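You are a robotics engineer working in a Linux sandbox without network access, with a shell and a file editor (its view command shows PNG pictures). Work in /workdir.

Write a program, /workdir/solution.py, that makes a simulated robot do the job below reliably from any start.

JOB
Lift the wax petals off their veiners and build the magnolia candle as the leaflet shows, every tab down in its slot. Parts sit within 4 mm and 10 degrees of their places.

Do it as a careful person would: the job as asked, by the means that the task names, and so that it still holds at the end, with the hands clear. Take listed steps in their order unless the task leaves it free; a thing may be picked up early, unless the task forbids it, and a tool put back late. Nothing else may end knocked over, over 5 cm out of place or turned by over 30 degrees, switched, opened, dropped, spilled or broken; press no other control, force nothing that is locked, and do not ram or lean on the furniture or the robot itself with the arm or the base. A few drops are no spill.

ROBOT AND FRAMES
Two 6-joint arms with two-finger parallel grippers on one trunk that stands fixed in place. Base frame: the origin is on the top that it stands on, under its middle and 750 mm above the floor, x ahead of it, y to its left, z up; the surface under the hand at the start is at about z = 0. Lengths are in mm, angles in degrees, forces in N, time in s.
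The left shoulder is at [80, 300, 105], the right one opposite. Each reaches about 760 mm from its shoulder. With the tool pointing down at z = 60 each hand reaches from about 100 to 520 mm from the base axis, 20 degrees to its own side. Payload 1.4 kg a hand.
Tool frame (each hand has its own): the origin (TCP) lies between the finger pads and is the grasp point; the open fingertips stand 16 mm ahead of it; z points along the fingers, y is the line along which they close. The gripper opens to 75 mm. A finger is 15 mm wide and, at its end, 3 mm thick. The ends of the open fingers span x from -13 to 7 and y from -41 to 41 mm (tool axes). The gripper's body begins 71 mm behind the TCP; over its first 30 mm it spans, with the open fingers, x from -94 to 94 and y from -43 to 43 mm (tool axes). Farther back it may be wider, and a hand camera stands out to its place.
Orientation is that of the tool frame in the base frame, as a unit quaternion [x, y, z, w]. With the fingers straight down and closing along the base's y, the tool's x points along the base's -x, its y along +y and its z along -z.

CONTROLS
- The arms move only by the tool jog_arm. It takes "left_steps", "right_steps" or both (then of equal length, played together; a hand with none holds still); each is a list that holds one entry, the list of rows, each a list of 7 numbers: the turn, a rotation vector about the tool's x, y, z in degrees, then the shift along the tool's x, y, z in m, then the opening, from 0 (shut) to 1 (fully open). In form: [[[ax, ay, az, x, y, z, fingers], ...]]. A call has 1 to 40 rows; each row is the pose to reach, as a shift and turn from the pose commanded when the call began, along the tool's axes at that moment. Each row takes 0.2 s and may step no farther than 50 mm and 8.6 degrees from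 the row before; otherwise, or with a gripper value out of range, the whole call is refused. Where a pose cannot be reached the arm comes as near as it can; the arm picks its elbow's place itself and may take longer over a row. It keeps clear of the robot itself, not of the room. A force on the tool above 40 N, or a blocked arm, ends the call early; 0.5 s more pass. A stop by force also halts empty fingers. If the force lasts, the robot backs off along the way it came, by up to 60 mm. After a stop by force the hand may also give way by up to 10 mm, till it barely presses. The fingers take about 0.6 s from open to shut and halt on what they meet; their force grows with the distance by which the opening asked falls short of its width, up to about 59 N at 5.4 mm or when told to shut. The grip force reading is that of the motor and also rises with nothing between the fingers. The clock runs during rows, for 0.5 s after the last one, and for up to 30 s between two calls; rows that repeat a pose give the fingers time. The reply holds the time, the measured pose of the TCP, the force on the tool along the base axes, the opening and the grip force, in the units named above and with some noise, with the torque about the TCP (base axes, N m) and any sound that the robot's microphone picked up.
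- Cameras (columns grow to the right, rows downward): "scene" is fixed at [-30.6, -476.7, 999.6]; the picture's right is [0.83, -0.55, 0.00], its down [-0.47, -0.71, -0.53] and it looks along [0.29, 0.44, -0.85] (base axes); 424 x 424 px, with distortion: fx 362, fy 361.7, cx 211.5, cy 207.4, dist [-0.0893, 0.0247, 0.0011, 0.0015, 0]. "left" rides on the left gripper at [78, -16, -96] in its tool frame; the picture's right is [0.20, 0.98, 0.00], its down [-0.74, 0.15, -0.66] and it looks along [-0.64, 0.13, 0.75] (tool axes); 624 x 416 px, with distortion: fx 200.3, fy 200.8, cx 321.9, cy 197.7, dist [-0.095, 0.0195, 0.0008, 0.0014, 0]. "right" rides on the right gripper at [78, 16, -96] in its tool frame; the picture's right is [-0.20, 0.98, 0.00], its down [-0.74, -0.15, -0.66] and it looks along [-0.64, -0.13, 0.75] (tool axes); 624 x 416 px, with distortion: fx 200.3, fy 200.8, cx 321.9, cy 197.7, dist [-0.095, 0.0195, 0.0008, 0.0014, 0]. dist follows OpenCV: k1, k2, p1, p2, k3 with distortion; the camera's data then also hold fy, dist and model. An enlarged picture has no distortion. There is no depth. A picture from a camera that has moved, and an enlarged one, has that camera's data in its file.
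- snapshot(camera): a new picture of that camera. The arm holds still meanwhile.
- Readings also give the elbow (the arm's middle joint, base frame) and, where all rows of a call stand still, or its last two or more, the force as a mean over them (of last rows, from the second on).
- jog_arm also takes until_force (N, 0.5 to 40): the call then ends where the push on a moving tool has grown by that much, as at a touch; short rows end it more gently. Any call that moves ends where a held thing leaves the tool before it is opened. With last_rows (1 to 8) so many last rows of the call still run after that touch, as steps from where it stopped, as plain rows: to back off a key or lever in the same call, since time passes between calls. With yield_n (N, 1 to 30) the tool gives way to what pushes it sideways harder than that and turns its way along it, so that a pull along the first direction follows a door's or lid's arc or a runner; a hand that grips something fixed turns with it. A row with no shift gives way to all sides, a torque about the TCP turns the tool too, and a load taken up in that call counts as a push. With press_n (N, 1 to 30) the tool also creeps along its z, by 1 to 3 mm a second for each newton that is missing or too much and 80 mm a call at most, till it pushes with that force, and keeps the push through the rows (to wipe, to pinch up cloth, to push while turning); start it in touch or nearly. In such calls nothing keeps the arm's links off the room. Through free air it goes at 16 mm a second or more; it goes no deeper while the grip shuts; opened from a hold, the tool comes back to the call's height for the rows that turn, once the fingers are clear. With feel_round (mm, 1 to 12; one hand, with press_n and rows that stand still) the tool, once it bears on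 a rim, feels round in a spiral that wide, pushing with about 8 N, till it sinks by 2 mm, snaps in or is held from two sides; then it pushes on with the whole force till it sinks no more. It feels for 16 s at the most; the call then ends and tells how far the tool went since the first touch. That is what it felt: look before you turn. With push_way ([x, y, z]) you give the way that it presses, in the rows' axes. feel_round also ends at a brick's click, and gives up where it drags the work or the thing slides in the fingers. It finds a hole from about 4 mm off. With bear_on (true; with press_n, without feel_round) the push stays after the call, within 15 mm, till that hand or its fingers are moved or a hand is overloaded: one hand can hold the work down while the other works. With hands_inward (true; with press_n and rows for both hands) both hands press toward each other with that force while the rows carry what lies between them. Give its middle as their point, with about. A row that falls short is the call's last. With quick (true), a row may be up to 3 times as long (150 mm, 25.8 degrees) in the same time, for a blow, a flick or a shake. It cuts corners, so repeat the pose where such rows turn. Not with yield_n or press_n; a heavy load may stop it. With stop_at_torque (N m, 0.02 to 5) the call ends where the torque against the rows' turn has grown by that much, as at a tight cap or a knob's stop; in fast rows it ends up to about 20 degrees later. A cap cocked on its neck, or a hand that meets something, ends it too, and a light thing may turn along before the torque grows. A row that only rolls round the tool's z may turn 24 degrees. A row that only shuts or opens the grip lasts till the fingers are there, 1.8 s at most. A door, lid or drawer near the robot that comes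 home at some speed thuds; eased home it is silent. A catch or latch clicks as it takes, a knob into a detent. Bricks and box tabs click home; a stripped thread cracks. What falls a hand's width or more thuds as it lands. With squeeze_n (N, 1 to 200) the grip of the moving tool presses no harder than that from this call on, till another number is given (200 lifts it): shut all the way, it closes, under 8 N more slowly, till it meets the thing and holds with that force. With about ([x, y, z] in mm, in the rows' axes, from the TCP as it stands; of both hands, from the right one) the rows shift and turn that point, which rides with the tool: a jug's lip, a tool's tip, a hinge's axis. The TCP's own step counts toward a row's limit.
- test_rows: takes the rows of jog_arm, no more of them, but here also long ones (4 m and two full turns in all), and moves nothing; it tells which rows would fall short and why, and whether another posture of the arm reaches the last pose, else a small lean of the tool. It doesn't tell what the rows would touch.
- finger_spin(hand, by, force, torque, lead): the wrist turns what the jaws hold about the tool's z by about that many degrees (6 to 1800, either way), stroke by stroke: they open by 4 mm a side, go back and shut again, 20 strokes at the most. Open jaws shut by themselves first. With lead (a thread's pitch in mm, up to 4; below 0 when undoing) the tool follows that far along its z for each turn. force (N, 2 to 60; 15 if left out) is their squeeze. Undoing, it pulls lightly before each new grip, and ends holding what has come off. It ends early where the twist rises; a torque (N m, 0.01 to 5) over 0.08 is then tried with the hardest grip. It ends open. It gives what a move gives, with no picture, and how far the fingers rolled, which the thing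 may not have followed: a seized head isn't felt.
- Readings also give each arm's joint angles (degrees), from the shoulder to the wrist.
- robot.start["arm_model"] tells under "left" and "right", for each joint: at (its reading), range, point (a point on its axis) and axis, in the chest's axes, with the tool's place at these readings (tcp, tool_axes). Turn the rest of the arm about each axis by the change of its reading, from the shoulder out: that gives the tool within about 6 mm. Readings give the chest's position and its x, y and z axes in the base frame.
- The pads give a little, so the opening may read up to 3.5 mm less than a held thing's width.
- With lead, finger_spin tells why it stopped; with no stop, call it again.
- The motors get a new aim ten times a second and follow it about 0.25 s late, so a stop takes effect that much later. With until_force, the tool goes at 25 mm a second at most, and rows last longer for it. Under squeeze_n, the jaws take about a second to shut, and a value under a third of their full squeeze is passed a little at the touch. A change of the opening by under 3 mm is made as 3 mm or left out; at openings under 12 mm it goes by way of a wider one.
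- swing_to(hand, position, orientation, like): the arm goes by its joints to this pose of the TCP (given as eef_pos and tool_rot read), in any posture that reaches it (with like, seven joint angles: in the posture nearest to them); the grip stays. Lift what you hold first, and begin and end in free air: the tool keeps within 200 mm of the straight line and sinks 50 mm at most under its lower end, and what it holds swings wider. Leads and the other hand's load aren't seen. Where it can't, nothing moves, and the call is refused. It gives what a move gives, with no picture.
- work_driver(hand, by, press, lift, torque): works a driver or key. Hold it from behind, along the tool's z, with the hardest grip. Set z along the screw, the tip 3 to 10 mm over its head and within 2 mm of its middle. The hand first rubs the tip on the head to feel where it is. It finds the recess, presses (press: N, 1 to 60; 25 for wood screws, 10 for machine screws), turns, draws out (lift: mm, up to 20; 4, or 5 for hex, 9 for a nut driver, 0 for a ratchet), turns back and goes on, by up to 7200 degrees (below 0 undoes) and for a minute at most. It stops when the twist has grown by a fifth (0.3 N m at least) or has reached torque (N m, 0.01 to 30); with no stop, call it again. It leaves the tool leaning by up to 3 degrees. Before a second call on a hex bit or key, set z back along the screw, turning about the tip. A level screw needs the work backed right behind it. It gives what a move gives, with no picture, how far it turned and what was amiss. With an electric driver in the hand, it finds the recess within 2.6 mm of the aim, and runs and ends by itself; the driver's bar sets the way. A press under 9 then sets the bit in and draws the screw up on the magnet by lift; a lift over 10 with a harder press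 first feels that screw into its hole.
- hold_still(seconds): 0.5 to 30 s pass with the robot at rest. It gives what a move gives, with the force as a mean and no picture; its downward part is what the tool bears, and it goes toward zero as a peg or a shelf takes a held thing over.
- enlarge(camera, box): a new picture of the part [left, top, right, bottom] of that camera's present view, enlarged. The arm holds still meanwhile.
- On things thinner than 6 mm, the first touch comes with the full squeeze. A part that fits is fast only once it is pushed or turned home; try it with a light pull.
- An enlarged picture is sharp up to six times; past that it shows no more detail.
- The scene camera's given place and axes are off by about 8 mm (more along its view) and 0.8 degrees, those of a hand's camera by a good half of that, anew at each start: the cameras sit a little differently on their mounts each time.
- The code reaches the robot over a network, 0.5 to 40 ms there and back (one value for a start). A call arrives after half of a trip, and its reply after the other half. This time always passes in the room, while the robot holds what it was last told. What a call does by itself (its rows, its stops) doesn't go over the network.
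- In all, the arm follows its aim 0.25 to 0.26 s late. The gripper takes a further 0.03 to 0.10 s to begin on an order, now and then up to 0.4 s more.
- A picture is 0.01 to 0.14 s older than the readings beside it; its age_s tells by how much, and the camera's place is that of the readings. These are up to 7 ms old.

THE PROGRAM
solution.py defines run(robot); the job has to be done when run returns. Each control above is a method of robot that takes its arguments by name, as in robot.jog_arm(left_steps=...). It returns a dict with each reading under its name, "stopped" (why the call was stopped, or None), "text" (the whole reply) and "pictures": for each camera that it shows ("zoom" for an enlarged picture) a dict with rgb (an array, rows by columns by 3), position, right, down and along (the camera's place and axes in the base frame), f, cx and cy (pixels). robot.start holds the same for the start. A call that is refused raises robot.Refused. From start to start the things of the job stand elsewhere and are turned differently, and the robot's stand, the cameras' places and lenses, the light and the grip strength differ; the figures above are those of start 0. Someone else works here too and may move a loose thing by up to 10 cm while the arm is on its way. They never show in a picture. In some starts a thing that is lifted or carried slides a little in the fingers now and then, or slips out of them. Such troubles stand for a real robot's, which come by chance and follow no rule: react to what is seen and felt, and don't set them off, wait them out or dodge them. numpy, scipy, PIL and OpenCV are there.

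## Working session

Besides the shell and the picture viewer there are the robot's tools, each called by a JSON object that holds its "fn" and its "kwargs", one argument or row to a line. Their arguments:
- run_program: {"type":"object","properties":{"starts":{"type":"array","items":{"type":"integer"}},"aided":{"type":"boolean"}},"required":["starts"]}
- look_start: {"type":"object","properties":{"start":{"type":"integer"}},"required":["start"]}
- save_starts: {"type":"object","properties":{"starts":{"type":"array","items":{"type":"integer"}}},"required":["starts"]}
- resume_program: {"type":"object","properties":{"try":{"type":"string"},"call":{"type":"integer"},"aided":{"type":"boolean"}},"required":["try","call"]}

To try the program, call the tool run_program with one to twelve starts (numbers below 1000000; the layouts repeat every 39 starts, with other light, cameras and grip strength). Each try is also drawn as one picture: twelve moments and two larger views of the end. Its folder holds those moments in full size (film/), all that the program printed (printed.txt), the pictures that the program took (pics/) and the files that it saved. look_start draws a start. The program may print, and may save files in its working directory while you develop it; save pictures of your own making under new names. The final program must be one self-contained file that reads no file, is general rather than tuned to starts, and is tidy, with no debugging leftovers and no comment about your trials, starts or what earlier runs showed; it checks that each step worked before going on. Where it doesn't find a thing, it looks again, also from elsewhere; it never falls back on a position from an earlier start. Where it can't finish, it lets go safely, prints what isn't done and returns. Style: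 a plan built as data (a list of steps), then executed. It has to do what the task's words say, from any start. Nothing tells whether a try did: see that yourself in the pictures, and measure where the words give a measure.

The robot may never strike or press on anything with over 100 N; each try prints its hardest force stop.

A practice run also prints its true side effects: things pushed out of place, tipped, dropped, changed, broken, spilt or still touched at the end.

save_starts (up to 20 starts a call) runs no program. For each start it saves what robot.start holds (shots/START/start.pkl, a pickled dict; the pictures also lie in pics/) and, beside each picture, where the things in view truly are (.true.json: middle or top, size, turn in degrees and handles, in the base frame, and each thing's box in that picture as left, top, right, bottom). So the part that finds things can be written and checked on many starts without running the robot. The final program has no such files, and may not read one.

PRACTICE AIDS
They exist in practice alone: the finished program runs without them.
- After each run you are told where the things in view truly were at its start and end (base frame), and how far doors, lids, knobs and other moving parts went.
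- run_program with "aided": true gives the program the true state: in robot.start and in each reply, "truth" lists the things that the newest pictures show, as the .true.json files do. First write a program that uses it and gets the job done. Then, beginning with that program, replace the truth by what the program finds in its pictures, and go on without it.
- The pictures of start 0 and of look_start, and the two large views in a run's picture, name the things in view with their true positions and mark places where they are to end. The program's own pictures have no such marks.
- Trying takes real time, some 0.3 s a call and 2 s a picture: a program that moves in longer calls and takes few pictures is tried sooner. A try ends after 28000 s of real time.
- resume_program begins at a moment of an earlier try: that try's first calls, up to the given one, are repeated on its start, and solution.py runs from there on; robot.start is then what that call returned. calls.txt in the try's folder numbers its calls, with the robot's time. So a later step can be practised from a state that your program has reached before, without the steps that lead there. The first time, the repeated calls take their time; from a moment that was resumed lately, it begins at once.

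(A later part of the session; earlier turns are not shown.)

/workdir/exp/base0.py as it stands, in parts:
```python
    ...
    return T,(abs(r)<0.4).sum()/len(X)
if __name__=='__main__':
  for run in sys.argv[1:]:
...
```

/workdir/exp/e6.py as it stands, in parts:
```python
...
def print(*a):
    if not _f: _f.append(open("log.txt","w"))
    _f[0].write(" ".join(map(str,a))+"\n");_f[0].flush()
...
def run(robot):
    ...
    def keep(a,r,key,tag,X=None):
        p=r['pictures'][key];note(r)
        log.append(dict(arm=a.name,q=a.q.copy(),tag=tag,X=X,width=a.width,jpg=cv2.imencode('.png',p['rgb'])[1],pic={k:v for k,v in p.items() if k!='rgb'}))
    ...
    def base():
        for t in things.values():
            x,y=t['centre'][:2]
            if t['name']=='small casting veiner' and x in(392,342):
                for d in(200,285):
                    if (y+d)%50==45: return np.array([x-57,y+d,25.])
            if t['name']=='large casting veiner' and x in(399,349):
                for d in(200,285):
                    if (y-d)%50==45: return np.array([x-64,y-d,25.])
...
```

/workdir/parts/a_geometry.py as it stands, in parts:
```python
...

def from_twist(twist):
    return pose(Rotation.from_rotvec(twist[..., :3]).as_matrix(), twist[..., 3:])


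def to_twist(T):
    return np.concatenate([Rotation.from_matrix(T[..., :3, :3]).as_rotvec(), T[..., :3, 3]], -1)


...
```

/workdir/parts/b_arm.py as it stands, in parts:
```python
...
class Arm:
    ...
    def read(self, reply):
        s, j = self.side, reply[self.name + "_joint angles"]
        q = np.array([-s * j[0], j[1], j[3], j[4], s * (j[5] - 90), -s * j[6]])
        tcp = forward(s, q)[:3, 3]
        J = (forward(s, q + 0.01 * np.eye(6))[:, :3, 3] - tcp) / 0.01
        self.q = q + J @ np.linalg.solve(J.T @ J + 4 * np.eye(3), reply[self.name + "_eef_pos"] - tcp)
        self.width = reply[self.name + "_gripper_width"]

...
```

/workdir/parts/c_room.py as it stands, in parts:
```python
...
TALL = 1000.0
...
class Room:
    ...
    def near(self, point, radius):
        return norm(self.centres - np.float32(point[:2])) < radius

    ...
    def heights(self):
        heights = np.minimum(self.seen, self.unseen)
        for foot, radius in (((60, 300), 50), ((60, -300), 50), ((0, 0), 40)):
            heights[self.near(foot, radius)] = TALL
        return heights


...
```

{"fn": "run_program", "kwargs": {
  "starts": [3,4,5,8,10,13],
  "aided": true
}}

```text
start 3: the program crashed; ended at 10 s after 6 calls; force stops 0; side effects: none; picture: runs/011_start3/film.png
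truly, at the start (base frame, mm): large white petal middle [273.0, 126.0, 27.0], turned 3.0 degrees; large white petal middle [240.0, 209.0, 27.0], turned -7.0 degrees; large white petal middle [374.0, 338.0, 2.0], turned 60.0 degrees; large white petal middle [212.0, 13.0, 2.0], turned 121.0 degrees; large white petal middle [463.0, -27.0, 2.0], turned -77.0 degrees; small pink petal middle [460.0, -370.0, 2.0], turned -167.0 degrees; small pink petal middle [465.0, -146.0, 2.0], turned 95.0 degrees; small pink petal middle [353.0, -173.0, 2.0], turned -171.0 degrees; small pink petal middle [197.0, -372.0, 2.0], turned -104.0 degrees; small pink petal middle [181.0, -95.0, 2.0], turned 79.0 degrees; yellow candle heart middle [445.0, -284.0, 26.0], turned -85.0 degrees; small casting veiner middle [392.0, -255.0, 22.0], turned 0.0 degrees; small casting veiner middle [392.0, -340.0, 22.0], turned 0.0 degrees; large casting veiner middle [399.0, 230.0, 19.0], turned 0.0 degrees; large casting veiner middle [274.0, 285.0, 19.0], turned 0.0 degrees; small casting veiner middle [267.0, -310.0, 22.0], turned 0.0 degrees
truly, at the end (base frame, mm): large white petal middle [273.0, 126.0, 27.0], turned 3.0 degrees; large white petal middle [240.0, 209.0, 27.0], turned -7.0 degrees; large white petal middle [374.0, 338.0, 2.0], turned 60.0 degrees; large white petal middle [212.0, 13.0, 2.0], turned 121.0 degrees; large white petal middle [463.0, -27.0, 2.0], turned -77.0 degrees; small pink petal middle [460.0, -370.0, 2.0], turned -167.0 degrees; small pink petal middle [465.0, -146.0, 2.0], turned 95.0 degrees; small pink petal middle [353.0, -173.0, 2.0], turned -171.0 degrees; small pink petal middle [197.0, -372.0, 2.0], turned -104.0 degrees; small pink petal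 middle [181.0, -95.0, 2.0], turned 79.0 degrees; yellow candle heart middle [445.0, -284.0, 26.0], turned -85.0 degrees; small casting veiner middle [267.0, -310.0, 22.0], turned 0.0 degrees; large casting veiner middle [274.0, 285.0, 19.0], turned 0.0 degrees; small casting veiner middle [267.0, -225.0, 22.0], turned 0.0 degrees; large casting veiner middle [230.0, 211.0, 19.0], turned -7.0 degrees; small casting veiner middle [267.0, -395.0, 22.0], turned 0.0 degrees
Traceback (most recent call last):
  File "solution.py", line 480, in run
    q,eye=O[h].viewpoints(X,(280,340),75);cost=norm(eye-E)/30+abs(q-a.q).max(1)/80;k=cost.argmin();r=O[h].route(q[k],75);t1=time.process_time()
                                                                                                     ~~~~~~~~~~^^^^^^^^^
  File "solution.py", line 424, in route
    raise Setback(f"no free way for the {arm.name} arm")
<run_path>.Setback: no free way for the right arm

start 4: the program crashed; ended at 10 s after 6 calls; force stops 0; side effects: none; picture: runs/011_start4/film.png
truly, at the start (base frame, mm): large white petal middle [413.0, 190.0, 2.0], turned 49.0 degrees; large white petal middle [400.0, 470.0, 2.0], turned -29.0 degrees; large white petal middle [188.0, 489.0, 7.0], turned -104.0 degrees; large white petal middle [418.0, 293.0, 2.0], turned -134.0 degrees; large white petal middle [327.0, 366.0, 27.0], turned -4.0 degrees; small pink petal middle [443.0, -229.0, 2.0], turned -119.0 degrees; small pink petal middle [401.0, -17.0, 2.0], turned 86.0 degrees; small pink petal middle [392.0, -350.0, 2.0], turned 175.0 degrees; small pink petal middle [433.0, -134.0, 2.0], turned 40.0 degrees; small pink petal middle [100.0, 32.0, 2.0], turned 84.0 degrees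; yellow candle heart middle [103.0, -157.0, 26.0], turned -82.0 degrees; large casting veiner middle [349.0, 295.0, 19.0], turned 0.0 degrees; peg block middle [345.0, -275.0, 8.0], turned -90.0 degrees; large casting veiner middle [317.0, 366.0, 19.0], turned -4.0 degrees; small casting veiner middle [342.0, -190.0, 22.0], turned 0.0 degrees; large casting veiner middle [224.0, 265.0, 19.0], turned 0.0 degrees
truly, at the end (base frame, mm): large white petal middle [413.0, 190.0, 2.0], turned 49.0 degrees; large white petal middle [400.0, 470.0, 2.0], turned -29.0 degrees; large white petal middle [188.0, 489.0, 7.0], turned -104.0 degrees; large white petal middle [418.0, 293.0, 2.0], turned -134.0 degrees; large white petal middle [327.0, 366.0, 27.0], turned -4.0 degrees; small pink petal middle [443.0, -229.0, 2.0], turned -119.0 degrees; small pink petal middle [401.0, -17.0, 2.0], turned 86.0 degrees; small pink petal middle [392.0, -350.0, 2.0], turned 175.0 degrees; small pink petal middle [433.0, -134.0, 2.0], turned 40.0 degrees; small pink petal middle [100.0, 32.0, 2.0], turned 84.0 degrees; yellow candle heart middle [103.0, -157.0, 26.0], turned -82.0 degrees; large casting veiner middle [224.0, 265.0, 19.0], turned 0.0 degrees; small casting veiner middle [217.0, -245.0, 22.0], turned 0.0 degrees; large casting veiner middle [224.0, 350.0, 19.0], turned 0.0 degrees; large casting veiner middle [317.0, 366.0, 19.0], turned -4.0 degrees; peg block middle [345.0, -275.0, 8.0], turned -90.0 degrees
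Traceback (most recent call last):
  File "solution.py", line 480, in run
    q,eye=O[h].viewpoints(X,(280,340),75);cost=norm(eye-E)/30+abs(q-a.q).max(1)/80;k=cost.argmin();r=O[h].route(q[k],75);t1=time.process_time()
                                                                                                     ~~~~~~~~~~^^^^^^^^^
  File "solution.py", line 424, in route
    raise Setback(f"no free way for the {arm.name} arm")
<run_path>.Setback: no free way for the left arm

start 5: the program crashed; ended at 13 s after 6 calls; force stops 0; side effects: none; picture: runs/011_start5/film.png
truly, at the start (base frame, mm): large white petal middle [323.0, -38.0, 2.0], turned -121.0 degrees; large white petal middle [303.0, 92.0, 27.0], turned 2.0 degrees; large white petal middle [505.0, 156.0, 2.0], turned 166.0 degrees; large white petal middle [116.0, 147.0, 2.0], turned 93.0 degrees; large white petal middle [167.0, 11.0, 2.0], turned 158.0 degrees; small pink petal middle [343.0, -283.0, 2.0], turned -166.0 degrees; small pink petal middle [540.0, -510.0, 2.0], turned 148.0 degrees; small pink petal middle [142.0, -473.0, 2.0], turned 121.0 degrees; small pink petal middle [428.0, -601.0, 2.0], turned 162.0 degrees; small pink petal middle [544.0, -401.0, 2.0], turned 108.0 degrees; yellow candle heart middle [335.0, -435.0, 26.0], turned -33.0 degrees; small casting veiner middle [267.0, -495.0, 22.0], turned 0.0 degrees; large casting veiner middle [274.0, 185.0, 19.0], turned 0.0 degrees; large casting veiner middle [399.0, 130.0, 19.0], turned 0.0 degrees; small casting veiner middle [267.0, -410.0, 22.0], turned 0.0 degrees; large casting veiner middle [293.0, 92.0, 19.0], turned 2.0 degrees
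truly, at the end (base frame, mm): large white petal middle [323.0, -38.0, 2.0], turned -121.0 degrees; large white petal middle [303.0, 92.0, 27.0], turned 2.0 degrees; large white petal middle [505.0, 156.0, 2.0], turned 166.0 degrees; large white petal middle [116.0, 147.0, 2.0], turned 93.0 degrees; large white petal middle [167.0, 11.0, 2.0], turned 158.0 degrees; small pink petal middle [343.0, -283.0, 2.0], turned -166.0 degrees; small pink petal middle [540.0, -510.0, 2.0], turned 148.0 degrees; small pink petal middle [142.0, -473.0, 2.0], turned 121.0 degrees; small pink petal middle [428.0, -601.0, 2.0], turned 162.0 degrees; small pink petal middle [544.0, -401.0, 2.0], turned 108.0 degrees; yellow candle heart middle [335.0, -435.0, 26.0], turned -33.0 degrees; small casting veiner middle [267.0, -325.0, 22.0], turned 0.0 degrees; small casting veiner middle [267.0, -410.0, 22.0], turned 0.0 degrees; large casting veiner middle [274.0, 185.0, 19.0], turned 0.0 degrees; flower base middle [335.0, -155.0, 18.0], turned -90.0 degrees; small casting veiner middle [392.0, -355.0, 22.0], turned 0.0 degrees
Traceback (most recent call last):
  File "solution.py", line 480, in run
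    q,eye=O[h].viewpoints(X,(280,340),75);cost=norm(eye-E)/30+abs(q-a.q).max(1)/80;k=cost.argmin();r=O[h].route(q[k],75);t1=time.process_time()
                                                                                                     ~~~~~~~~~~^^^^^^^^^
  File "solution.py", line 424, in route
    raise Setback(f"no free way for the {arm.name} arm")
<run_path>.Setback: no free way for the right arm

start 8: the program crashed; ended at 10 s after 6 calls; force stops 0; side effects: none; picture: runs/011_start8/film.png
truly, at the start (base frame, mm): large white petal middle [460.0, -46.0, 2.0], turned -4.0 degrees; large white petal middle [284.0, 100.0, 27.0], turned 0.0 degrees; large white petal middle [148.0, 3.0, 2.0], turned -128.0 degrees; large white petal middle [466.0, 47.0, 9.0], turned -178.0 degrees; large white petal middle [405.0, 167.0, 6.0], turned 59.0 degrees; small pink petal middle [170.0, -188.0, 2.0], turned -173.0 degrees; small pink petal middle [477.0, -255.0, 2.0], turned 20.0 degrees; small pink petal middle [280.0, -576.0, 2.0], turned 153.0 degrees; small pink petal middle [186.0, -504.0, 2.0], turned 83.0 degrees; small pink petal middle [334.0, -248.0, 2.0], turned 63.0 degrees; yellow candle heart middle [125.0, -478.0, 26.0], turned -159.0 degrees; small casting veiner middle [392.0, -355.0, 22.0], turned 0.0 degrees; small casting veiner middle [267.0, -325.0, 22.0], turned 0.0 degrees; large casting veiner middle [439.0, 152.0, 19.0], turned -29.0 degrees; small casting veiner middle [392.0, -440.0, 22.0], turned 0.0 degrees; flower base middle [335.0, -155.0, 18.0], turned -90.0 degrees
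truly, at the end (base frame, mm): large white petal middle [460.0, -46.0, 2.0], turned -4.0 degrees; large white petal middle [284.0, 100.0, 27.0], turned 0.0 degrees; large white petal middle [148.0, 3.0, 2.0], turned -128.0 degrees; large white petal middle [466.0, 47.0, 9.0], turned -178.0 degrees; large white petal middle [405.0, 167.0, 6.0], turned 59.0 degrees; small pink petal middle [170.0, -188.0, 2.0], turned -173.0 degrees; small pink petal middle [477.0, -255.0, 2.0], turned 20.0 degrees; small pink petal middle [280.0, -576.0, 2.0], turned 153.0 degrees; small pink petal middle [186.0, -504.0, 2.0], turned 83.0 degrees; small pink petal middle [334.0, -248.0, 2.0], turned 63.0 degrees; small casting veiner middle [267.0, -325.0, 22.0], turned 0.0 degrees; large casting veiner middle [274.0, 185.0, 19.0], turned 0.0 degrees; small casting veiner middle [267.0, -410.0, 22.0], turned 0.0 degrees; flower base middle [335.0, -155.0, 18.0], turned -90.0 degrees; small casting veiner middle [392.0, -355.0, 22.0], turned 0.0 degrees; small casting veiner middle [267.0, -495.0, 22.0], turned 0.0 degrees
Traceback (most recent call last):
  File "solution.py", line 480, in run
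    q,eye=O[h].viewpoints(X,(280,340),75);cost=norm(eye-E)/30+abs(q-a.q).max(1)/80;k=cost.argmin();r=O[h].route(q[k],75);t1=time.process_time()
                                                                                                     ~~~~~~~~~~^^^^^^^^^
  File "solution.py", line 424, in route
    raise Setback(f"no free way for the {arm.name} arm")
<run_path>.Setback: no free way for the right arm

start 10: the program crashed; ended at 11 s after 6 calls; force stops 0; side effects: none; picture: runs/011_start10/film.png
truly, at the start (base frame, mm): large white petal middle [164.0, 235.0, 2.0], turned -65.0 degrees; large white petal middle [254.0, 505.0, 23.0], turned -173.0 degrees; large white petal middle [107.0, 587.0, 2.0], turned 76.0 degrees; large white petal middle [421.0, 416.0, 9.0], turned 131.0 degrees; large white petal middle [405.0, 596.0, 2.0], turned -43.0 degrees; small pink petal middle [196.0, 161.0, 2.0], turned 142.0 degrees; small pink petal middle [450.0, 318.0, 2.0], turned 54.0 degrees; small pink petal middle [266.0, -78.0, 2.0], turned -26.0 degrees; small pink petal middle [457.0, 91.0, 2.0], turned -42.0 degrees; small pink petal middle [220.0, -182.0, 2.0], turned -70.0 degrees; yellow candle heart middle [102.0, 156.0, 26.0], turned 101.0 degrees; flower base middle [335.0, 245.0, 18.0], turned -90.0 degrees; large casting veiner middle [372.0, 453.0, 19.0], turned 0.0 degrees; large casting veiner middle [274.0, 415.0, 19.0], turned 0.0 degrees; peg block middle [395.0, -125.0, 8.0], turned -90.0 degrees; leaflet middle [614.0, 229.0, 133.0], turned -87.0 degrees
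truly, at the end (base frame, mm): large white petal middle [254.0, 505.0, 23.0], turned -173.0 degrees; large white petal middle [107.0, 587.0, 2.0], turned 76.0 degrees; large white petal middle [421.0, 416.0, 9.0], turned 131.0 degrees; large white petal middle [405.0, 596.0, 2.0], turned -43.0 degrees; small pink petal middle [196.0, 161.0, 2.0], turned 142.0 degrees; small pink petal middle [450.0, 318.0, 2.0], turned 54.0 degrees; small pink petal middle [266.0, -78.0, 2.0], turned -26.0 degrees; small pink petal middle [457.0, 91.0, 2.0], turned -42.0 degrees; small pink petal middle [220.0, -182.0, 2.0], turned -70.0 degrees; yellow candle heart middle [102.0, 156.0, 26.0], turned 101.0 degrees; flower base middle [335.0, 245.0, 18.0], turned -90.0 degrees; large casting veiner middle [274.0, 415.0, 19.0], turned 0.0 degrees; large casting veiner middle [209.0, 505.0, 19.0], turned 12.0 degrees; large casting veiner middle [372.0, 453.0, 19.0], turned 0.0 degrees; small casting veiner middle [205.0, -83.0, 22.0], turned -8.0 degrees; small casting veiner middle [267.0, 75.0, 22.0], turned 0.0 degrees
Traceback (most recent call last):
  File "solution.py", line 480, in run
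    q,eye=O[h].viewpoints(X,(280,340),75);cost=norm(eye-E)/30+abs(q-a.q).max(1)/80;k=cost.argmin();r=O[h].route(q[k],75);t1=time.process_time()
                                                                                                     ~~~~~~~~~~^^^^^^^^^
  File "solution.py", line 424, in route
    raise Setback(f"no free way for the {arm.name} arm")
<run_path>.Setback: no free way for the left arm

start 13: the program crashed; ended at 10 s after 6 calls; force stops 0; side effects: none; picture: runs/011_start13/film.png
truly, at the start (base frame, mm): large white petal middle [169.0, 394.0, 2.0], turned -95.0 degrees; large white petal middle [93.0, 150.0, 2.0], turned -51.0 degrees; large white petal middle [185.0, 191.0, 2.0], turned -77.0 degrees; large white petal middle [431.0, 537.0, 2.0], turned 88.0 degrees; large white petal middle [475.0, 444.0, 2.0], turned -89.0 degrees; small pink petal middle [165.0, -15.0, 2.0], turned -137.0 degrees; small pink petal middle [270.0, 25.0, 2.0], turned -111.0 degrees; small pink petal middle [313.0, -178.0, 10.0], turned -163.0 degrees; small pink petal middle [536.0, -205.0, 2.0], turned 153.0 degrees; yellow candle heart middle [450.0, 143.0, 26.0], turned -150.0 degrees; large casting veiner middle [399.0, 345.0, 19.0], turned 0.0 degrees; peg block middle [395.0, -225.0, 8.0], turned -90.0 degrees; large casting veiner middle [274.0, 315.0, 19.0], turned 0.0 degrees; large casting veiner middle [399.0, 430.0, 19.0], turned 0.0 degrees; flower base middle [335.0, 145.0, 18.0], turned -90.0 degrees; small casting veiner middle [392.0, -140.0, 22.0], turned 0.0 degrees
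truly, at the end (base frame, mm): large white petal middle [169.0, 394.0, 2.0], turned -95.0 degrees; large white petal middle [431.0, 537.0, 2.0], turned 88.0 degrees; large white petal middle [475.0, 444.0, 2.0], turned -89.0 degrees; small pink petal middle [165.0, -15.0, 2.0], turned -137.0 degrees; small pink petal middle [270.0, 25.0, 2.0], turned -111.0 degrees; small pink petal middle [313.0, -178.0, 10.0], turned -163.0 degrees; small pink petal middle [536.0, -205.0, 2.0], turned 153.0 degrees; small pink petal middle [147.0, -195.0, 2.0], turned 28.0 degrees; yellow candle heart middle [450.0, 143.0, 26.0], turned -150.0 degrees; large casting veiner middle [274.0, 315.0, 19.0], turned 0.0 degrees; small casting veiner middle [267.0, -195.0, 22.0], turned 0.0 degrees; large casting veiner middle [274.0, 400.0, 19.0], turned 0.0 degrees; large casting veiner middle [399.0, 345.0, 19.0], turned 0.0 degrees; peg block middle [395.0, -225.0, 8.0], turned -90.0 degrees; flower base middle [335.0, 145.0, 18.0], turned -90.0 degrees; large casting veiner middle [274.0, 485.0, 19.0], turned 0.0 degrees
Traceback (most recent call last):
  File "solution.py", line 480, in run
    q,eye=O[h].viewpoints(X,(280,340),75);cost=norm(eye-E)/30+abs(q-a.q).max(1)/80;k=cost.argmin();r=O[h].route(q[k],75);t1=time.process_time()
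                                                                                                     ~~~~~~~~~~^^^^^^^^^
  File "solution.py", line 424, in route
    raise Setback(f"no free way for the {arm.name} arm")
<run_path>.Setback: no free way for the left arm
```

```bash
cd /workdir; ls -la --time-style=full-iso runs/011_start*/log.pkl | awk '{print $5,$7,$9}'; grep -h -E "short|sync|free way" runs/011_start*/log.txt; grep -h -A1 "^\[\[" runs/011_start*/log.txt | head -12
```

```text
sync [-0.02  0.   -0.   -0.   -0.01 -0.  ]
sync [ 0.04  0.02 -0.   -0.02  0.02  0.  ]
sync [-0.04  0.   -0.   -0.   -0.02 -0.  ]
sync [ 0.05  0.   -0.   -0.   -0.02 -0.01]
sync [-0.02  0.   -0.   -0.   -0.06  0.01]
sync [ 0.06  0.   -0.01 -0.01 -0.02 -0.  ]
sync [-0.06  0.   -0.   -0.    0.02  0.  ]
sync [ 0.08  0.   -0.01 -0.01 -0.01 -0.  ]
sync [ 0.01  0.   -0.01 -0.01 -0.09  0.  ]
sync [ 0.05  0.    0.01  0.01 -0.07  0.01]
sync [-0.06  0.   -0.   -0.    0.02  0.  ]
sync [ 0.04  0.   -0.01 -0.01  0.02  0.  ]ls: cannot access 'runs/011_start*/log.pkl': No such file or directory
```

```bash
cd /workdir && python3 - <<'E'
s=open('parts/c_room.py').read()
s=s.replace("""        for foot, radius in (((60, 300), 50), ((60, -300), 50), ((0, 0), 40)):
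            heights[self.near(foot, radius)] = TALL""","""        for foot, radius, height in (((60, 300), 50, 160), ((60, -300), 50, 160), ((0, 0), 40, TALL)):
            heights[self.near(foot, radius)] = height""")
open('parts/c_room.py','w').write(s)
E
cat > exp/mock.py <<'E'
import pickle,json,glob,os,sys,numpy as np
from scipy.spatial.transform import Rotation
class Mock:
    class Refused(Exception): pass
    def __init__(s,n,G):
        s.G=G;s.start=pickle.load(open('/workdir/shots/%d/start.pkl'%n,'rb'));s.truth=[t for f in glob.glob('/workdir/shots/%d/pics/*.true.json'%n) for t in json.load(open(f))['things']];s.start['truth']=s.truth
        s.q={h:G['Arm'](s,h).q for h in G['SIDES']};s.t=0;s.w={h:75. for h in s.q};s.calls=0
    def reply(s,**k):
        r=dict(stopped=None,text='',truth=s.truth,time_s=s.t,**k);s.calls+=1;s.t+=.5
        for h,q in s.q.items():
            d=s.G['SIDES'][h];r[h+'_joint angles']=[-d*q[0],q[1],0,q[2],q[3],90+d*q[4],-d*q[5]];r[h+'_eef_pos']=s.G['forward'](d,q)[:3,3];r[h+'_gripper_width']=s.w[h]
        return r
    def swing_to(s,**k): return s.reply()
    def hold_still(s,seconds): s.t+=seconds;return s.reply()
    def jog_arm(s,**k):
        G=s.G
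        for h in s.q:
            if h+'_steps' in k:
                d=G['SIDES'][h];T=G['forward'](d,s.q[h]);rows=np.array(k[h+'_steps'][0]);s.t+=.2*len(rows)
                P=T@G['from_twist'](np.c_[np.radians(rows[:,:3]),rows[:,3:6]*1000]);A=np.r_[[T],P];tw=G['to_twist'](G['inv'](A[:-1])@A[1:])
                assert G['norm'](tw[:,3:]).max()<50 and np.degrees(G['norm'](tw[:,:3])).max()<8.6
                q=G['inverse'](d,P);assert G['margin'](q).min()>-.5,q[G['margin'](q).argmin()];s.q[h]=q[-1];s.w[h]=rows[-1,6]*75
        return s.reply()
    def snapshot(s,camera): return s.reply(pictures=s.start['pictures'])
    def enlarge(s,camera,box): return s.reply(pictures={'zoom':s.start['pictures'][camera]})
if __name__=='__main__':
    os.makedirs('/tmp/mock',exist_ok=True);os.chdir('/tmp/mock')
    for n in map(int,sys.argv[1:]):
        G={};exec(compile(open('/workdir/solution.py').read(),'/workdir/solution.py','exec'),G);m=Mock(n,G);G['run'](m);print(n,m.t,m.calls)
E
cat parts/a_geometry.py parts/b_arm.py parts/c_room.py exp/e6.py > solution.py; python3 exp/mock.py 3 4 5 8 10 13 9 7
```

```text
3 178.29999999999993 111
4 173.49999999999991 109
5 184.89999999999995 111
8 175.79999999999993 110Traceback (most recent call last):
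  File "/workdir/exp/mock.py", line 29, in <module>
    G={};exec(compile(open('/workdir/solution.py').read(),'/workdir/solution.py','exec'),G);m=Mock(n,G);G['run'](m);print(n,m.t,m.calls)
                                                                                                        ~~~~~~~~^^^
  File "/workdir/solution.py", line 489, in run
    B=base();q,eye=O[h].viewpoints(B,(170,230,300,400),75);dist=norm(eye-B);ok=angle_between(eye-B,UP)<50;q,dist=q[ok],dist[ok];done=[a.q]
                   ~~~~~~~~~~~~~~~^^^^^^^^^^^^^^^^^^^^^^^^
  File "/workdir/solution.py", line 430, in viewpoints
    bearing = np.degrees(np.arctan2(target[1] - 300 * arm.side, target[0] - 60))
                                    ~~~~~~^^^
TypeError: 'NoneType' object is not subscriptable
```

```bash
cd /workdir && python3 - <<'E'
s=open('exp/e6.py').read()
s=s.replace("            x,y=t['centre'][:2]\n","            x,y=t['centre'][:2]\n            if t['name']=='flower base': return np.array([x,y,25.])\n")
open('exp/e6.py','w').write(s)
E
cat parts/a_geometry.py parts/b_arm.py parts/c_room.py exp/e6.py > solution.py; python3 exp/mock.py 10 13 9 7 11 15
```

```text
10 174.89999999999995 103
13 171.49999999999994 107
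9 180.09999999999994 109
Traceback (most recent call last):
  File "/workdir/exp/mock.py", line 29, in <module>
    G={};exec(compile(open('/workdir/solution.py').read(),'/workdir/solution.py','exec'),G);m=Mock(n,G);G['run'](m);print(n,m.t,m.calls)
                                                                                                        ~~~~~~~~^^^
  File "/workdir/solution.py", line 502, in run
    a.follow(O[h].route(park[h],75));print(a.band_bias)
             ~~~~~~~~~~^^^^^^^^^^^^
  File "/workdir/solution.py", line 424, in route
    raise Setback(f"no free way for the {arm.name} arm")
Setback: no free way for the right arm
```

{"fn": "run_program", "kwargs": {
  "starts": [3,4,5,8,10,13],
  "aided": true
}}

```text
start 3: the program ran to its end; ended at 151 s after 112 calls; force stops 0; side effects: none; picture: runs/012_start3/film.png
truly, at the start (base frame, mm): large white petal middle [273.0, 126.0, 27.0], turned 3.0 degrees; large white petal middle [240.0, 209.0, 27.0], turned -7.0 degrees; large white petal middle [374.0, 338.0, 2.0], turned 60.0 degrees; large white petal middle [212.0, 13.0, 2.0], turned 121.0 degrees; large white petal middle [463.0, -27.0, 2.0], turned -77.0 degrees; small pink petal middle [460.0, -370.0, 2.0], turned -167.0 degrees; small pink petal middle [465.0, -146.0, 2.0], turned 95.0 degrees; small pink petal middle [353.0, -173.0, 2.0], turned -171.0 degrees; small pink petal middle [197.0, -372.0, 2.0], turned -104.0 degrees; small pink petal middle [181.0, -95.0, 2.0], turned 79.0 degrees; yellow candle heart middle [445.0, -284.0, 26.0], turned -85.0 degrees; small casting veiner middle [392.0, -255.0, 22.0], turned 0.0 degrees; small casting veiner middle [392.0, -340.0, 22.0], turned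 0.0 degrees; large casting veiner middle [399.0, 230.0, 19.0], turned 0.0 degrees; large casting veiner middle [274.0, 285.0, 19.0], turned 0.0 degrees; small casting veiner middle [267.0, -310.0, 22.0], turned 0.0 degrees
truly, at the end (base frame, mm): large white petal middle [273.0, 126.0, 27.0], turned 3.0 degrees; large white petal middle [240.0, 209.0, 27.0], turned -7.0 degrees; large white petal middle [374.0, 338.0, 2.0], turned 60.0 degrees; large white petal middle [212.0, 13.0, 2.0], turned 121.0 degrees; large white petal middle [463.0, -27.0, 2.0], turned -77.0 degrees; small pink petal middle [460.0, -370.0, 2.0], turned -167.0 degrees; small pink petal middle [465.0, -146.0, 2.0], turned 95.0 degrees; small pink petal middle [353.0, -173.0, 2.0], turned -171.0 degrees; small pink petal middle [197.0, -372.0, 2.0], turned -104.0 degrees; small pink petal middle [181.0, -95.0, 2.0], turned 79.0 degrees; yellow candle heart middle [445.0, -284.0, 26.0], turned -85.0 degrees; large casting veiner middle [274.0, 285.0, 19.0], turned 0.0 degrees; large casting veiner middle [230.0, 211.0, 19.0], turned -7.0 degrees; small casting veiner middle [267.0, -395.0, 22.0], turned 0.0 degrees; small casting veiner middle [267.0, -310.0, 22.0], turned 0.0 degrees; large casting veiner middle [263.0, 126.0, 19.0], turned 3.0 degrees

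start 4: the program ran to its end; ended at 154 s after 110 calls; force stops 0; side effects: none; picture: runs/012_start4/film.png
truly, at the start (base frame, mm): large white petal middle [413.0, 190.0, 2.0], turned 49.0 degrees; large white petal middle [400.0, 470.0, 2.0], turned -29.0 degrees; large white petal middle [188.0, 489.0, 7.0], turned -104.0 degrees; large white petal middle [418.0, 293.0, 2.0], turned -134.0 degrees; large white petal middle [327.0, 366.0, 27.0], turned -4.0 degrees; small pink petal middle [443.0, -229.0, 2.0], turned -119.0 degrees; small pink petal middle [401.0, -17.0, 2.0], turned 86.0 degrees; small pink petal middle [392.0, -350.0, 2.0], turned 175.0 degrees; small pink petal middle [433.0, -134.0, 2.0], turned 40.0 degrees; small pink petal middle [100.0, 32.0, 2.0], turned 84.0 degrees; yellow candle heart middle [103.0, -157.0, 26.0], turned -82.0 degrees; large casting veiner middle [349.0, 295.0, 19.0], turned 0.0 degrees; peg block middle [345.0, -275.0, 8.0], turned -90.0 degrees; large casting veiner middle [317.0, 366.0, 19.0], turned -4.0 degrees; small casting veiner middle [342.0, -190.0, 22.0], turned 0.0 degrees; large casting veiner middle [224.0, 265.0, 19.0], turned 0.0 degrees
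truly, at the end (base frame, mm): large white petal middle [413.0, 190.0, 2.0], turned 49.0 degrees; large white petal middle [400.0, 470.0, 2.0], turned -29.0 degrees; large white petal middle [188.0, 489.0, 7.0], turned -104.0 degrees; large white petal middle [418.0, 293.0, 2.0], turned -134.0 degrees; large white petal middle [327.0, 366.0, 27.0], turned -4.0 degrees; small pink petal middle [443.0, -229.0, 2.0], turned -119.0 degrees; small pink petal middle [401.0, -17.0, 2.0], turned 86.0 degrees; small pink petal middle [392.0, -350.0, 2.0], turned 175.0 degrees; small pink petal middle [433.0, -134.0, 2.0], turned 40.0 degrees; small pink petal middle [100.0, 32.0, 2.0], turned 84.0 degrees; yellow candle heart middle [103.0, -157.0, 26.0], turned -82.0 degrees; large casting veiner middle [150.0, 455.0, 19.0], turned 21.0 degrees; small casting veiner middle [217.0, -245.0, 22.0], turned 0.0 degrees; peg block middle [345.0, -275.0, 8.0], turned -90.0 degrees; large casting veiner middle [224.0, 350.0, 19.0], turned 0.0 degrees; small casting veiner middle [217.0, -160.0, 22.0], turned 0.0 degrees

start 5: the program ran to its end; ended at 158 s after 110 calls; force stops 0; side effects: none; picture: runs/012_start5/film.png
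truly, at the start (base frame, mm): large white petal middle [323.0, -38.0, 2.0], turned -121.0 degrees; large white petal middle [303.0, 92.0, 27.0], turned 2.0 degrees; large white petal middle [505.0, 156.0, 2.0], turned 166.0 degrees; large white petal middle [116.0, 147.0, 2.0], turned 93.0 degrees; large white petal middle [167.0, 11.0, 2.0], turned 158.0 degrees; small pink petal middle [343.0, -283.0, 2.0], turned -166.0 degrees; small pink petal middle [540.0, -510.0, 2.0], turned 148.0 degrees; small pink petal middle [142.0, -473.0, 2.0], turned 121.0 degrees; small pink petal middle [428.0, -601.0, 2.0], turned 162.0 degrees; small pink petal middle [544.0, -401.0, 2.0], turned 108.0 degrees; yellow candle heart middle [335.0, -435.0, 26.0], turned -33.0 degrees; small casting veiner middle [267.0, -495.0, 22.0], turned 0.0 degrees; large casting veiner middle [274.0, 185.0, 19.0], turned 0.0 degrees; large casting veiner middle [399.0, 130.0, 19.0], turned 0.0 degrees; small casting veiner middle [267.0, -410.0, 22.0], turned 0.0 degrees; large casting veiner middle [293.0, 92.0, 19.0], turned 2.0 degrees
truly, at the end (base frame, mm): large white petal middle [323.0, -38.0, 2.0], turned -121.0 degrees; large white petal middle [303.0, 92.0, 27.0], turned 2.0 degrees; large white petal middle [505.0, 156.0, 2.0], turned 166.0 degrees; large white petal middle [116.0, 147.0, 2.0], turned 93.0 degrees; large white petal middle [167.0, 11.0, 2.0], turned 158.0 degrees; small pink petal middle [343.0, -283.0, 2.0], turned -166.0 degrees; small pink petal middle [540.0, -510.0, 2.0], turned 148.0 degrees; small pink petal middle [142.0, -473.0, 2.0], turned 121.0 degrees; small pink petal middle [428.0, -601.0, 2.0], turned 162.0 degrees; small pink petal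 middle [544.0, -401.0, 2.0], turned 108.0 degrees; yellow candle heart middle [335.0, -435.0, 26.0], turned -33.0 degrees; small casting veiner middle [267.0, -410.0, 22.0], turned 0.0 degrees; small casting veiner middle [267.0, -495.0, 22.0], turned 0.0 degrees; large casting veiner middle [274.0, 185.0, 19.0], turned 0.0 degrees; small casting veiner middle [267.0, -325.0, 22.0], turned 0.0 degrees; large casting veiner middle [293.0, 92.0, 19.0], turned 2.0 degrees

start 8: the program ran to its end; ended at 151 s after 111 calls; force stops 0; side effects: none; picture: runs/012_start8/film.png
truly, at the start (base frame, mm): large white petal middle [460.0, -46.0, 2.0], turned -4.0 degrees; large white petal middle [284.0, 100.0, 27.0], turned 0.0 degrees; large white petal middle [148.0, 3.0, 2.0], turned -128.0 degrees; large white petal middle [466.0, 47.0, 9.0], turned -178.0 degrees; large white petal middle [405.0, 167.0, 6.0], turned 59.0 degrees; small pink petal middle [170.0, -188.0, 2.0], turned -173.0 degrees; small pink petal middle [477.0, -255.0, 2.0], turned 20.0 degrees; small pink petal middle [280.0, -576.0, 2.0], turned 153.0 degrees; small pink petal middle [186.0, -504.0, 2.0], turned 83.0 degrees; small pink petal middle [334.0, -248.0, 2.0], turned 63.0 degrees; yellow candle heart middle [125.0, -478.0, 26.0], turned -159.0 degrees; small casting veiner middle [392.0, -355.0, 22.0], turned 0.0 degrees; small casting veiner middle [267.0, -325.0, 22.0], turned 0.0 degrees; large casting veiner middle [439.0, 152.0, 19.0], turned -29.0 degrees; small casting veiner middle [392.0, -440.0, 22.0], turned 0.0 degrees; flower base middle [335.0, -155.0, 18.0], turned -90.0 degrees
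truly, at the end (base frame, mm): large white petal middle [460.0, -46.0, 2.0], turned -4.0 degrees; large white petal middle [284.0, 100.0, 27.0], turned 0.0 degrees; large white petal middle [148.0, 3.0, 2.0], turned -128.0 degrees; large white petal middle [466.0, 47.0, 9.0], turned -178.0 degrees; large white petal middle [405.0, 167.0, 6.0], turned 59.0 degrees; small pink petal middle [170.0, -188.0, 2.0], turned -173.0 degrees; small pink petal middle [477.0, -255.0, 2.0], turned 20.0 degrees; small pink petal middle [280.0, -576.0, 2.0], turned 153.0 degrees; small pink petal middle [186.0, -504.0, 2.0], turned 83.0 degrees; small pink petal middle [334.0, -248.0, 2.0], turned 63.0 degrees; yellow candle heart middle [125.0, -478.0, 26.0], turned -159.0 degrees; small casting veiner middle [267.0, -410.0, 22.0], turned 0.0 degrees; large casting veiner middle [274.0, 185.0, 19.0], turned 0.0 degrees; small casting veiner middle [267.0, -495.0, 22.0], turned 0.0 degrees; small casting veiner middle [267.0, -325.0, 22.0], turned 0.0 degrees; large casting veiner middle [274.0, 100.0, 19.0], turned 0.0 degrees

start 10: the program ran to its end; ended at 159 s after 105 calls; force stops 0; side effects: none; picture: runs/012_start10/film.png
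truly, at the start (base frame, mm): large white petal middle [164.0, 235.0, 2.0], turned -65.0 degrees; large white petal middle [254.0, 505.0, 23.0], turned -173.0 degrees; large white petal middle [107.0, 587.0, 2.0], turned 76.0 degrees; large white petal middle [421.0, 416.0, 9.0], turned 131.0 degrees; large white petal middle [405.0, 596.0, 2.0], turned -43.0 degrees; small pink petal middle [196.0, 161.0, 2.0], turned 142.0 degrees; small pink petal middle [450.0, 318.0, 2.0], turned 54.0 degrees; small pink petal middle [266.0, -78.0, 2.0], turned -26.0 degrees; small pink petal middle [457.0, 91.0, 2.0], turned -42.0 degrees; small pink petal middle [220.0, -182.0, 2.0], turned -70.0 degrees; yellow candle heart middle [102.0, 156.0, 26.0], turned 101.0 degrees; flower base middle [335.0, 245.0, 18.0], turned -90.0 degrees; large casting veiner middle [372.0, 453.0, 19.0], turned 0.0 degrees; large casting veiner middle [274.0, 415.0, 19.0], turned 0.0 degrees; peg block middle [395.0, -125.0, 8.0], turned -90.0 degrees; leaflet middle [614.0, 229.0, 133.0], turned -87.0 degrees
truly, at the end (base frame, mm): large white petal middle [164.0, 235.0, 2.0], turned -65.0 degrees; large white petal middle [254.0, 505.0, 23.0], turned -173.0 degrees; large white petal middle [107.0, 587.0, 2.0], turned 76.0 degrees; large white petal middle [421.0, 416.0, 9.0], turned 131.0 degrees; large white petal middle [405.0, 596.0, 2.0], turned -43.0 degrees; small pink petal middle [196.0, 161.0, 2.0], turned 142.0 degrees; small pink petal middle [450.0, 318.0, 2.0], turned 54.0 degrees; small pink petal middle [266.0, -78.0, 2.0], turned -26.0 degrees; small pink petal middle [457.0, 91.0, 2.0], turned -42.0 degrees; small pink petal middle [220.0, -182.0, 2.0], turned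 -70.0 degrees; large casting veiner middle [209.0, 505.0, 19.0], turned 12.0 degrees; large casting veiner middle [274.0, 415.0, 19.0], turned 0.0 degrees; large casting veiner middle [274.0, 585.0, 19.0], turned 0.0 degrees; small casting veiner middle [205.0, -83.0, 22.0], turned -8.0 degrees; large casting veiner middle [372.0, 453.0, 19.0], turned 0.0 degrees; peg block middle [395.0, -125.0, 8.0], turned -90.0 degrees

start 13: the program ran to its end; ended at 145 s after 108 calls; force stops 0; side effects: none; picture: runs/012_start13/film.png
truly, at the start (base frame, mm): large white petal middle [169.0, 394.0, 2.0], turned -95.0 degrees; large white petal middle [93.0, 150.0, 2.0], turned -51.0 degrees; large white petal middle [185.0, 191.0, 2.0], turned -77.0 degrees; large white petal middle [431.0, 537.0, 2.0], turned 88.0 degrees; large white petal middle [475.0, 444.0, 2.0], turned -89.0 degrees; small pink petal middle [165.0, -15.0, 2.0], turned -137.0 degrees; small pink petal middle [270.0, 25.0, 2.0], turned -111.0 degrees; small pink petal middle [313.0, -178.0, 10.0], turned -163.0 degrees; small pink petal middle [536.0, -205.0, 2.0], turned 153.0 degrees; yellow candle heart middle [450.0, 143.0, 26.0], turned -150.0 degrees; large casting veiner middle [399.0, 345.0, 19.0], turned 0.0 degrees; peg block middle [395.0, -225.0, 8.0], turned -90.0 degrees; large casting veiner middle [274.0, 315.0, 19.0], turned 0.0 degrees; large casting veiner middle [399.0, 430.0, 19.0], turned 0.0 degrees; flower base middle [335.0, 145.0, 18.0], turned -90.0 degrees; small casting veiner middle [392.0, -140.0, 22.0], turned 0.0 degrees
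truly, at the end (base frame, mm): large white petal middle [169.0, 394.0, 2.0], turned -95.0 degrees; large white petal middle [185.0, 191.0, 2.0], turned -77.0 degrees; large white petal middle [431.0, 537.0, 2.0], turned 88.0 degrees; large white petal middle [475.0, 444.0, 2.0], turned -89.0 degrees; small pink petal middle [165.0, -15.0, 2.0], turned -137.0 degrees; small pink petal middle [270.0, 25.0, 2.0], turned -111.0 degrees; small pink petal middle [313.0, -178.0, 10.0], turned -163.0 degrees; small pink petal middle [536.0, -205.0, 2.0], turned 153.0 degrees; small pink petal middle [147.0, -195.0, 2.0], turned 28.0 degrees; yellow candle heart middle [450.0, 143.0, 26.0], turned -150.0 degrees; small casting veiner middle [267.0, -195.0, 22.0], turned 0.0 degrees; large casting veiner middle [274.0, 485.0, 19.0], turned 0.0 degrees; large casting veiner middle [274.0, 400.0, 19.0], turned 0.0 degrees; large casting veiner middle [274.0, 315.0, 19.0], turned 0.0 degrees; peg block middle [395.0, -225.0, 8.0], turned -90.0 degrees; small casting veiner middle [267.0, -110.0, 22.0], turned 0.0 degrees
```

```bash
cd /workdir; ls -la --time-style=full-iso runs/012_start*/log.pkl | awk '{print $5,$7,$9}'; grep -h -E "short|free way" runs/012_start*/log.txt; grep -h -A2 "^\[\[" runs/012_start*/log.txt | head -12
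```

```text
17663773 01:22:56.172897803 runs/012_start10/log.pkl
14598272 01:22:41.000897163 runs/012_start13/log.pkl
21544536 01:22:45.288897344 runs/012_start3/log.pkl
17529626 01:22:43.056897250 runs/012_start4/log.pkl
17139287 01:22:48.256897469 runs/012_start5/log.pkl
17627516 01:22:52.732897658 runs/012_start8/log.pkl
no free way for the right arm [ 73.45 -16.7  119.07  29.54 -19.74 106.97]
the right arm stopped short: None [  89.49   22.63   91.11   32.81  -45.27 -111.76]
the left arm stopped short: None [-89.46  23.83  89.26  32.97  44.94 112.46]
the left arm stopped short: None [-89.61  23.81  89.53  32.84  45.03 112.28]
[[ 0.04  0.07  0.04 -0.19  0.02  0.14]
 [ 0.12 -0.   -0.38  0.04 -0.1   0.02]]
sync [-0.09  0.08 -0.02 -0.    0.11  0.  ]
--
[[ 0.02 -0.06  0.05 -0.05 -0.    0.23]
 [-0.04 -0.1  -0.17 -0.18 -0.02 -0.2 ]]
sync [ 0.01 -0.02  0.02 -0.06 -0.09  0.  ]
--
[[-0.14 -0.04  0.14 -0.03  0.25 -0.16]
 [ 0.1  -0.03 -0.35  0.02 -0.    0.01]]
sync [-0.09  0.02 -0.02  0.06  0.01 -0.1 ]
--
```

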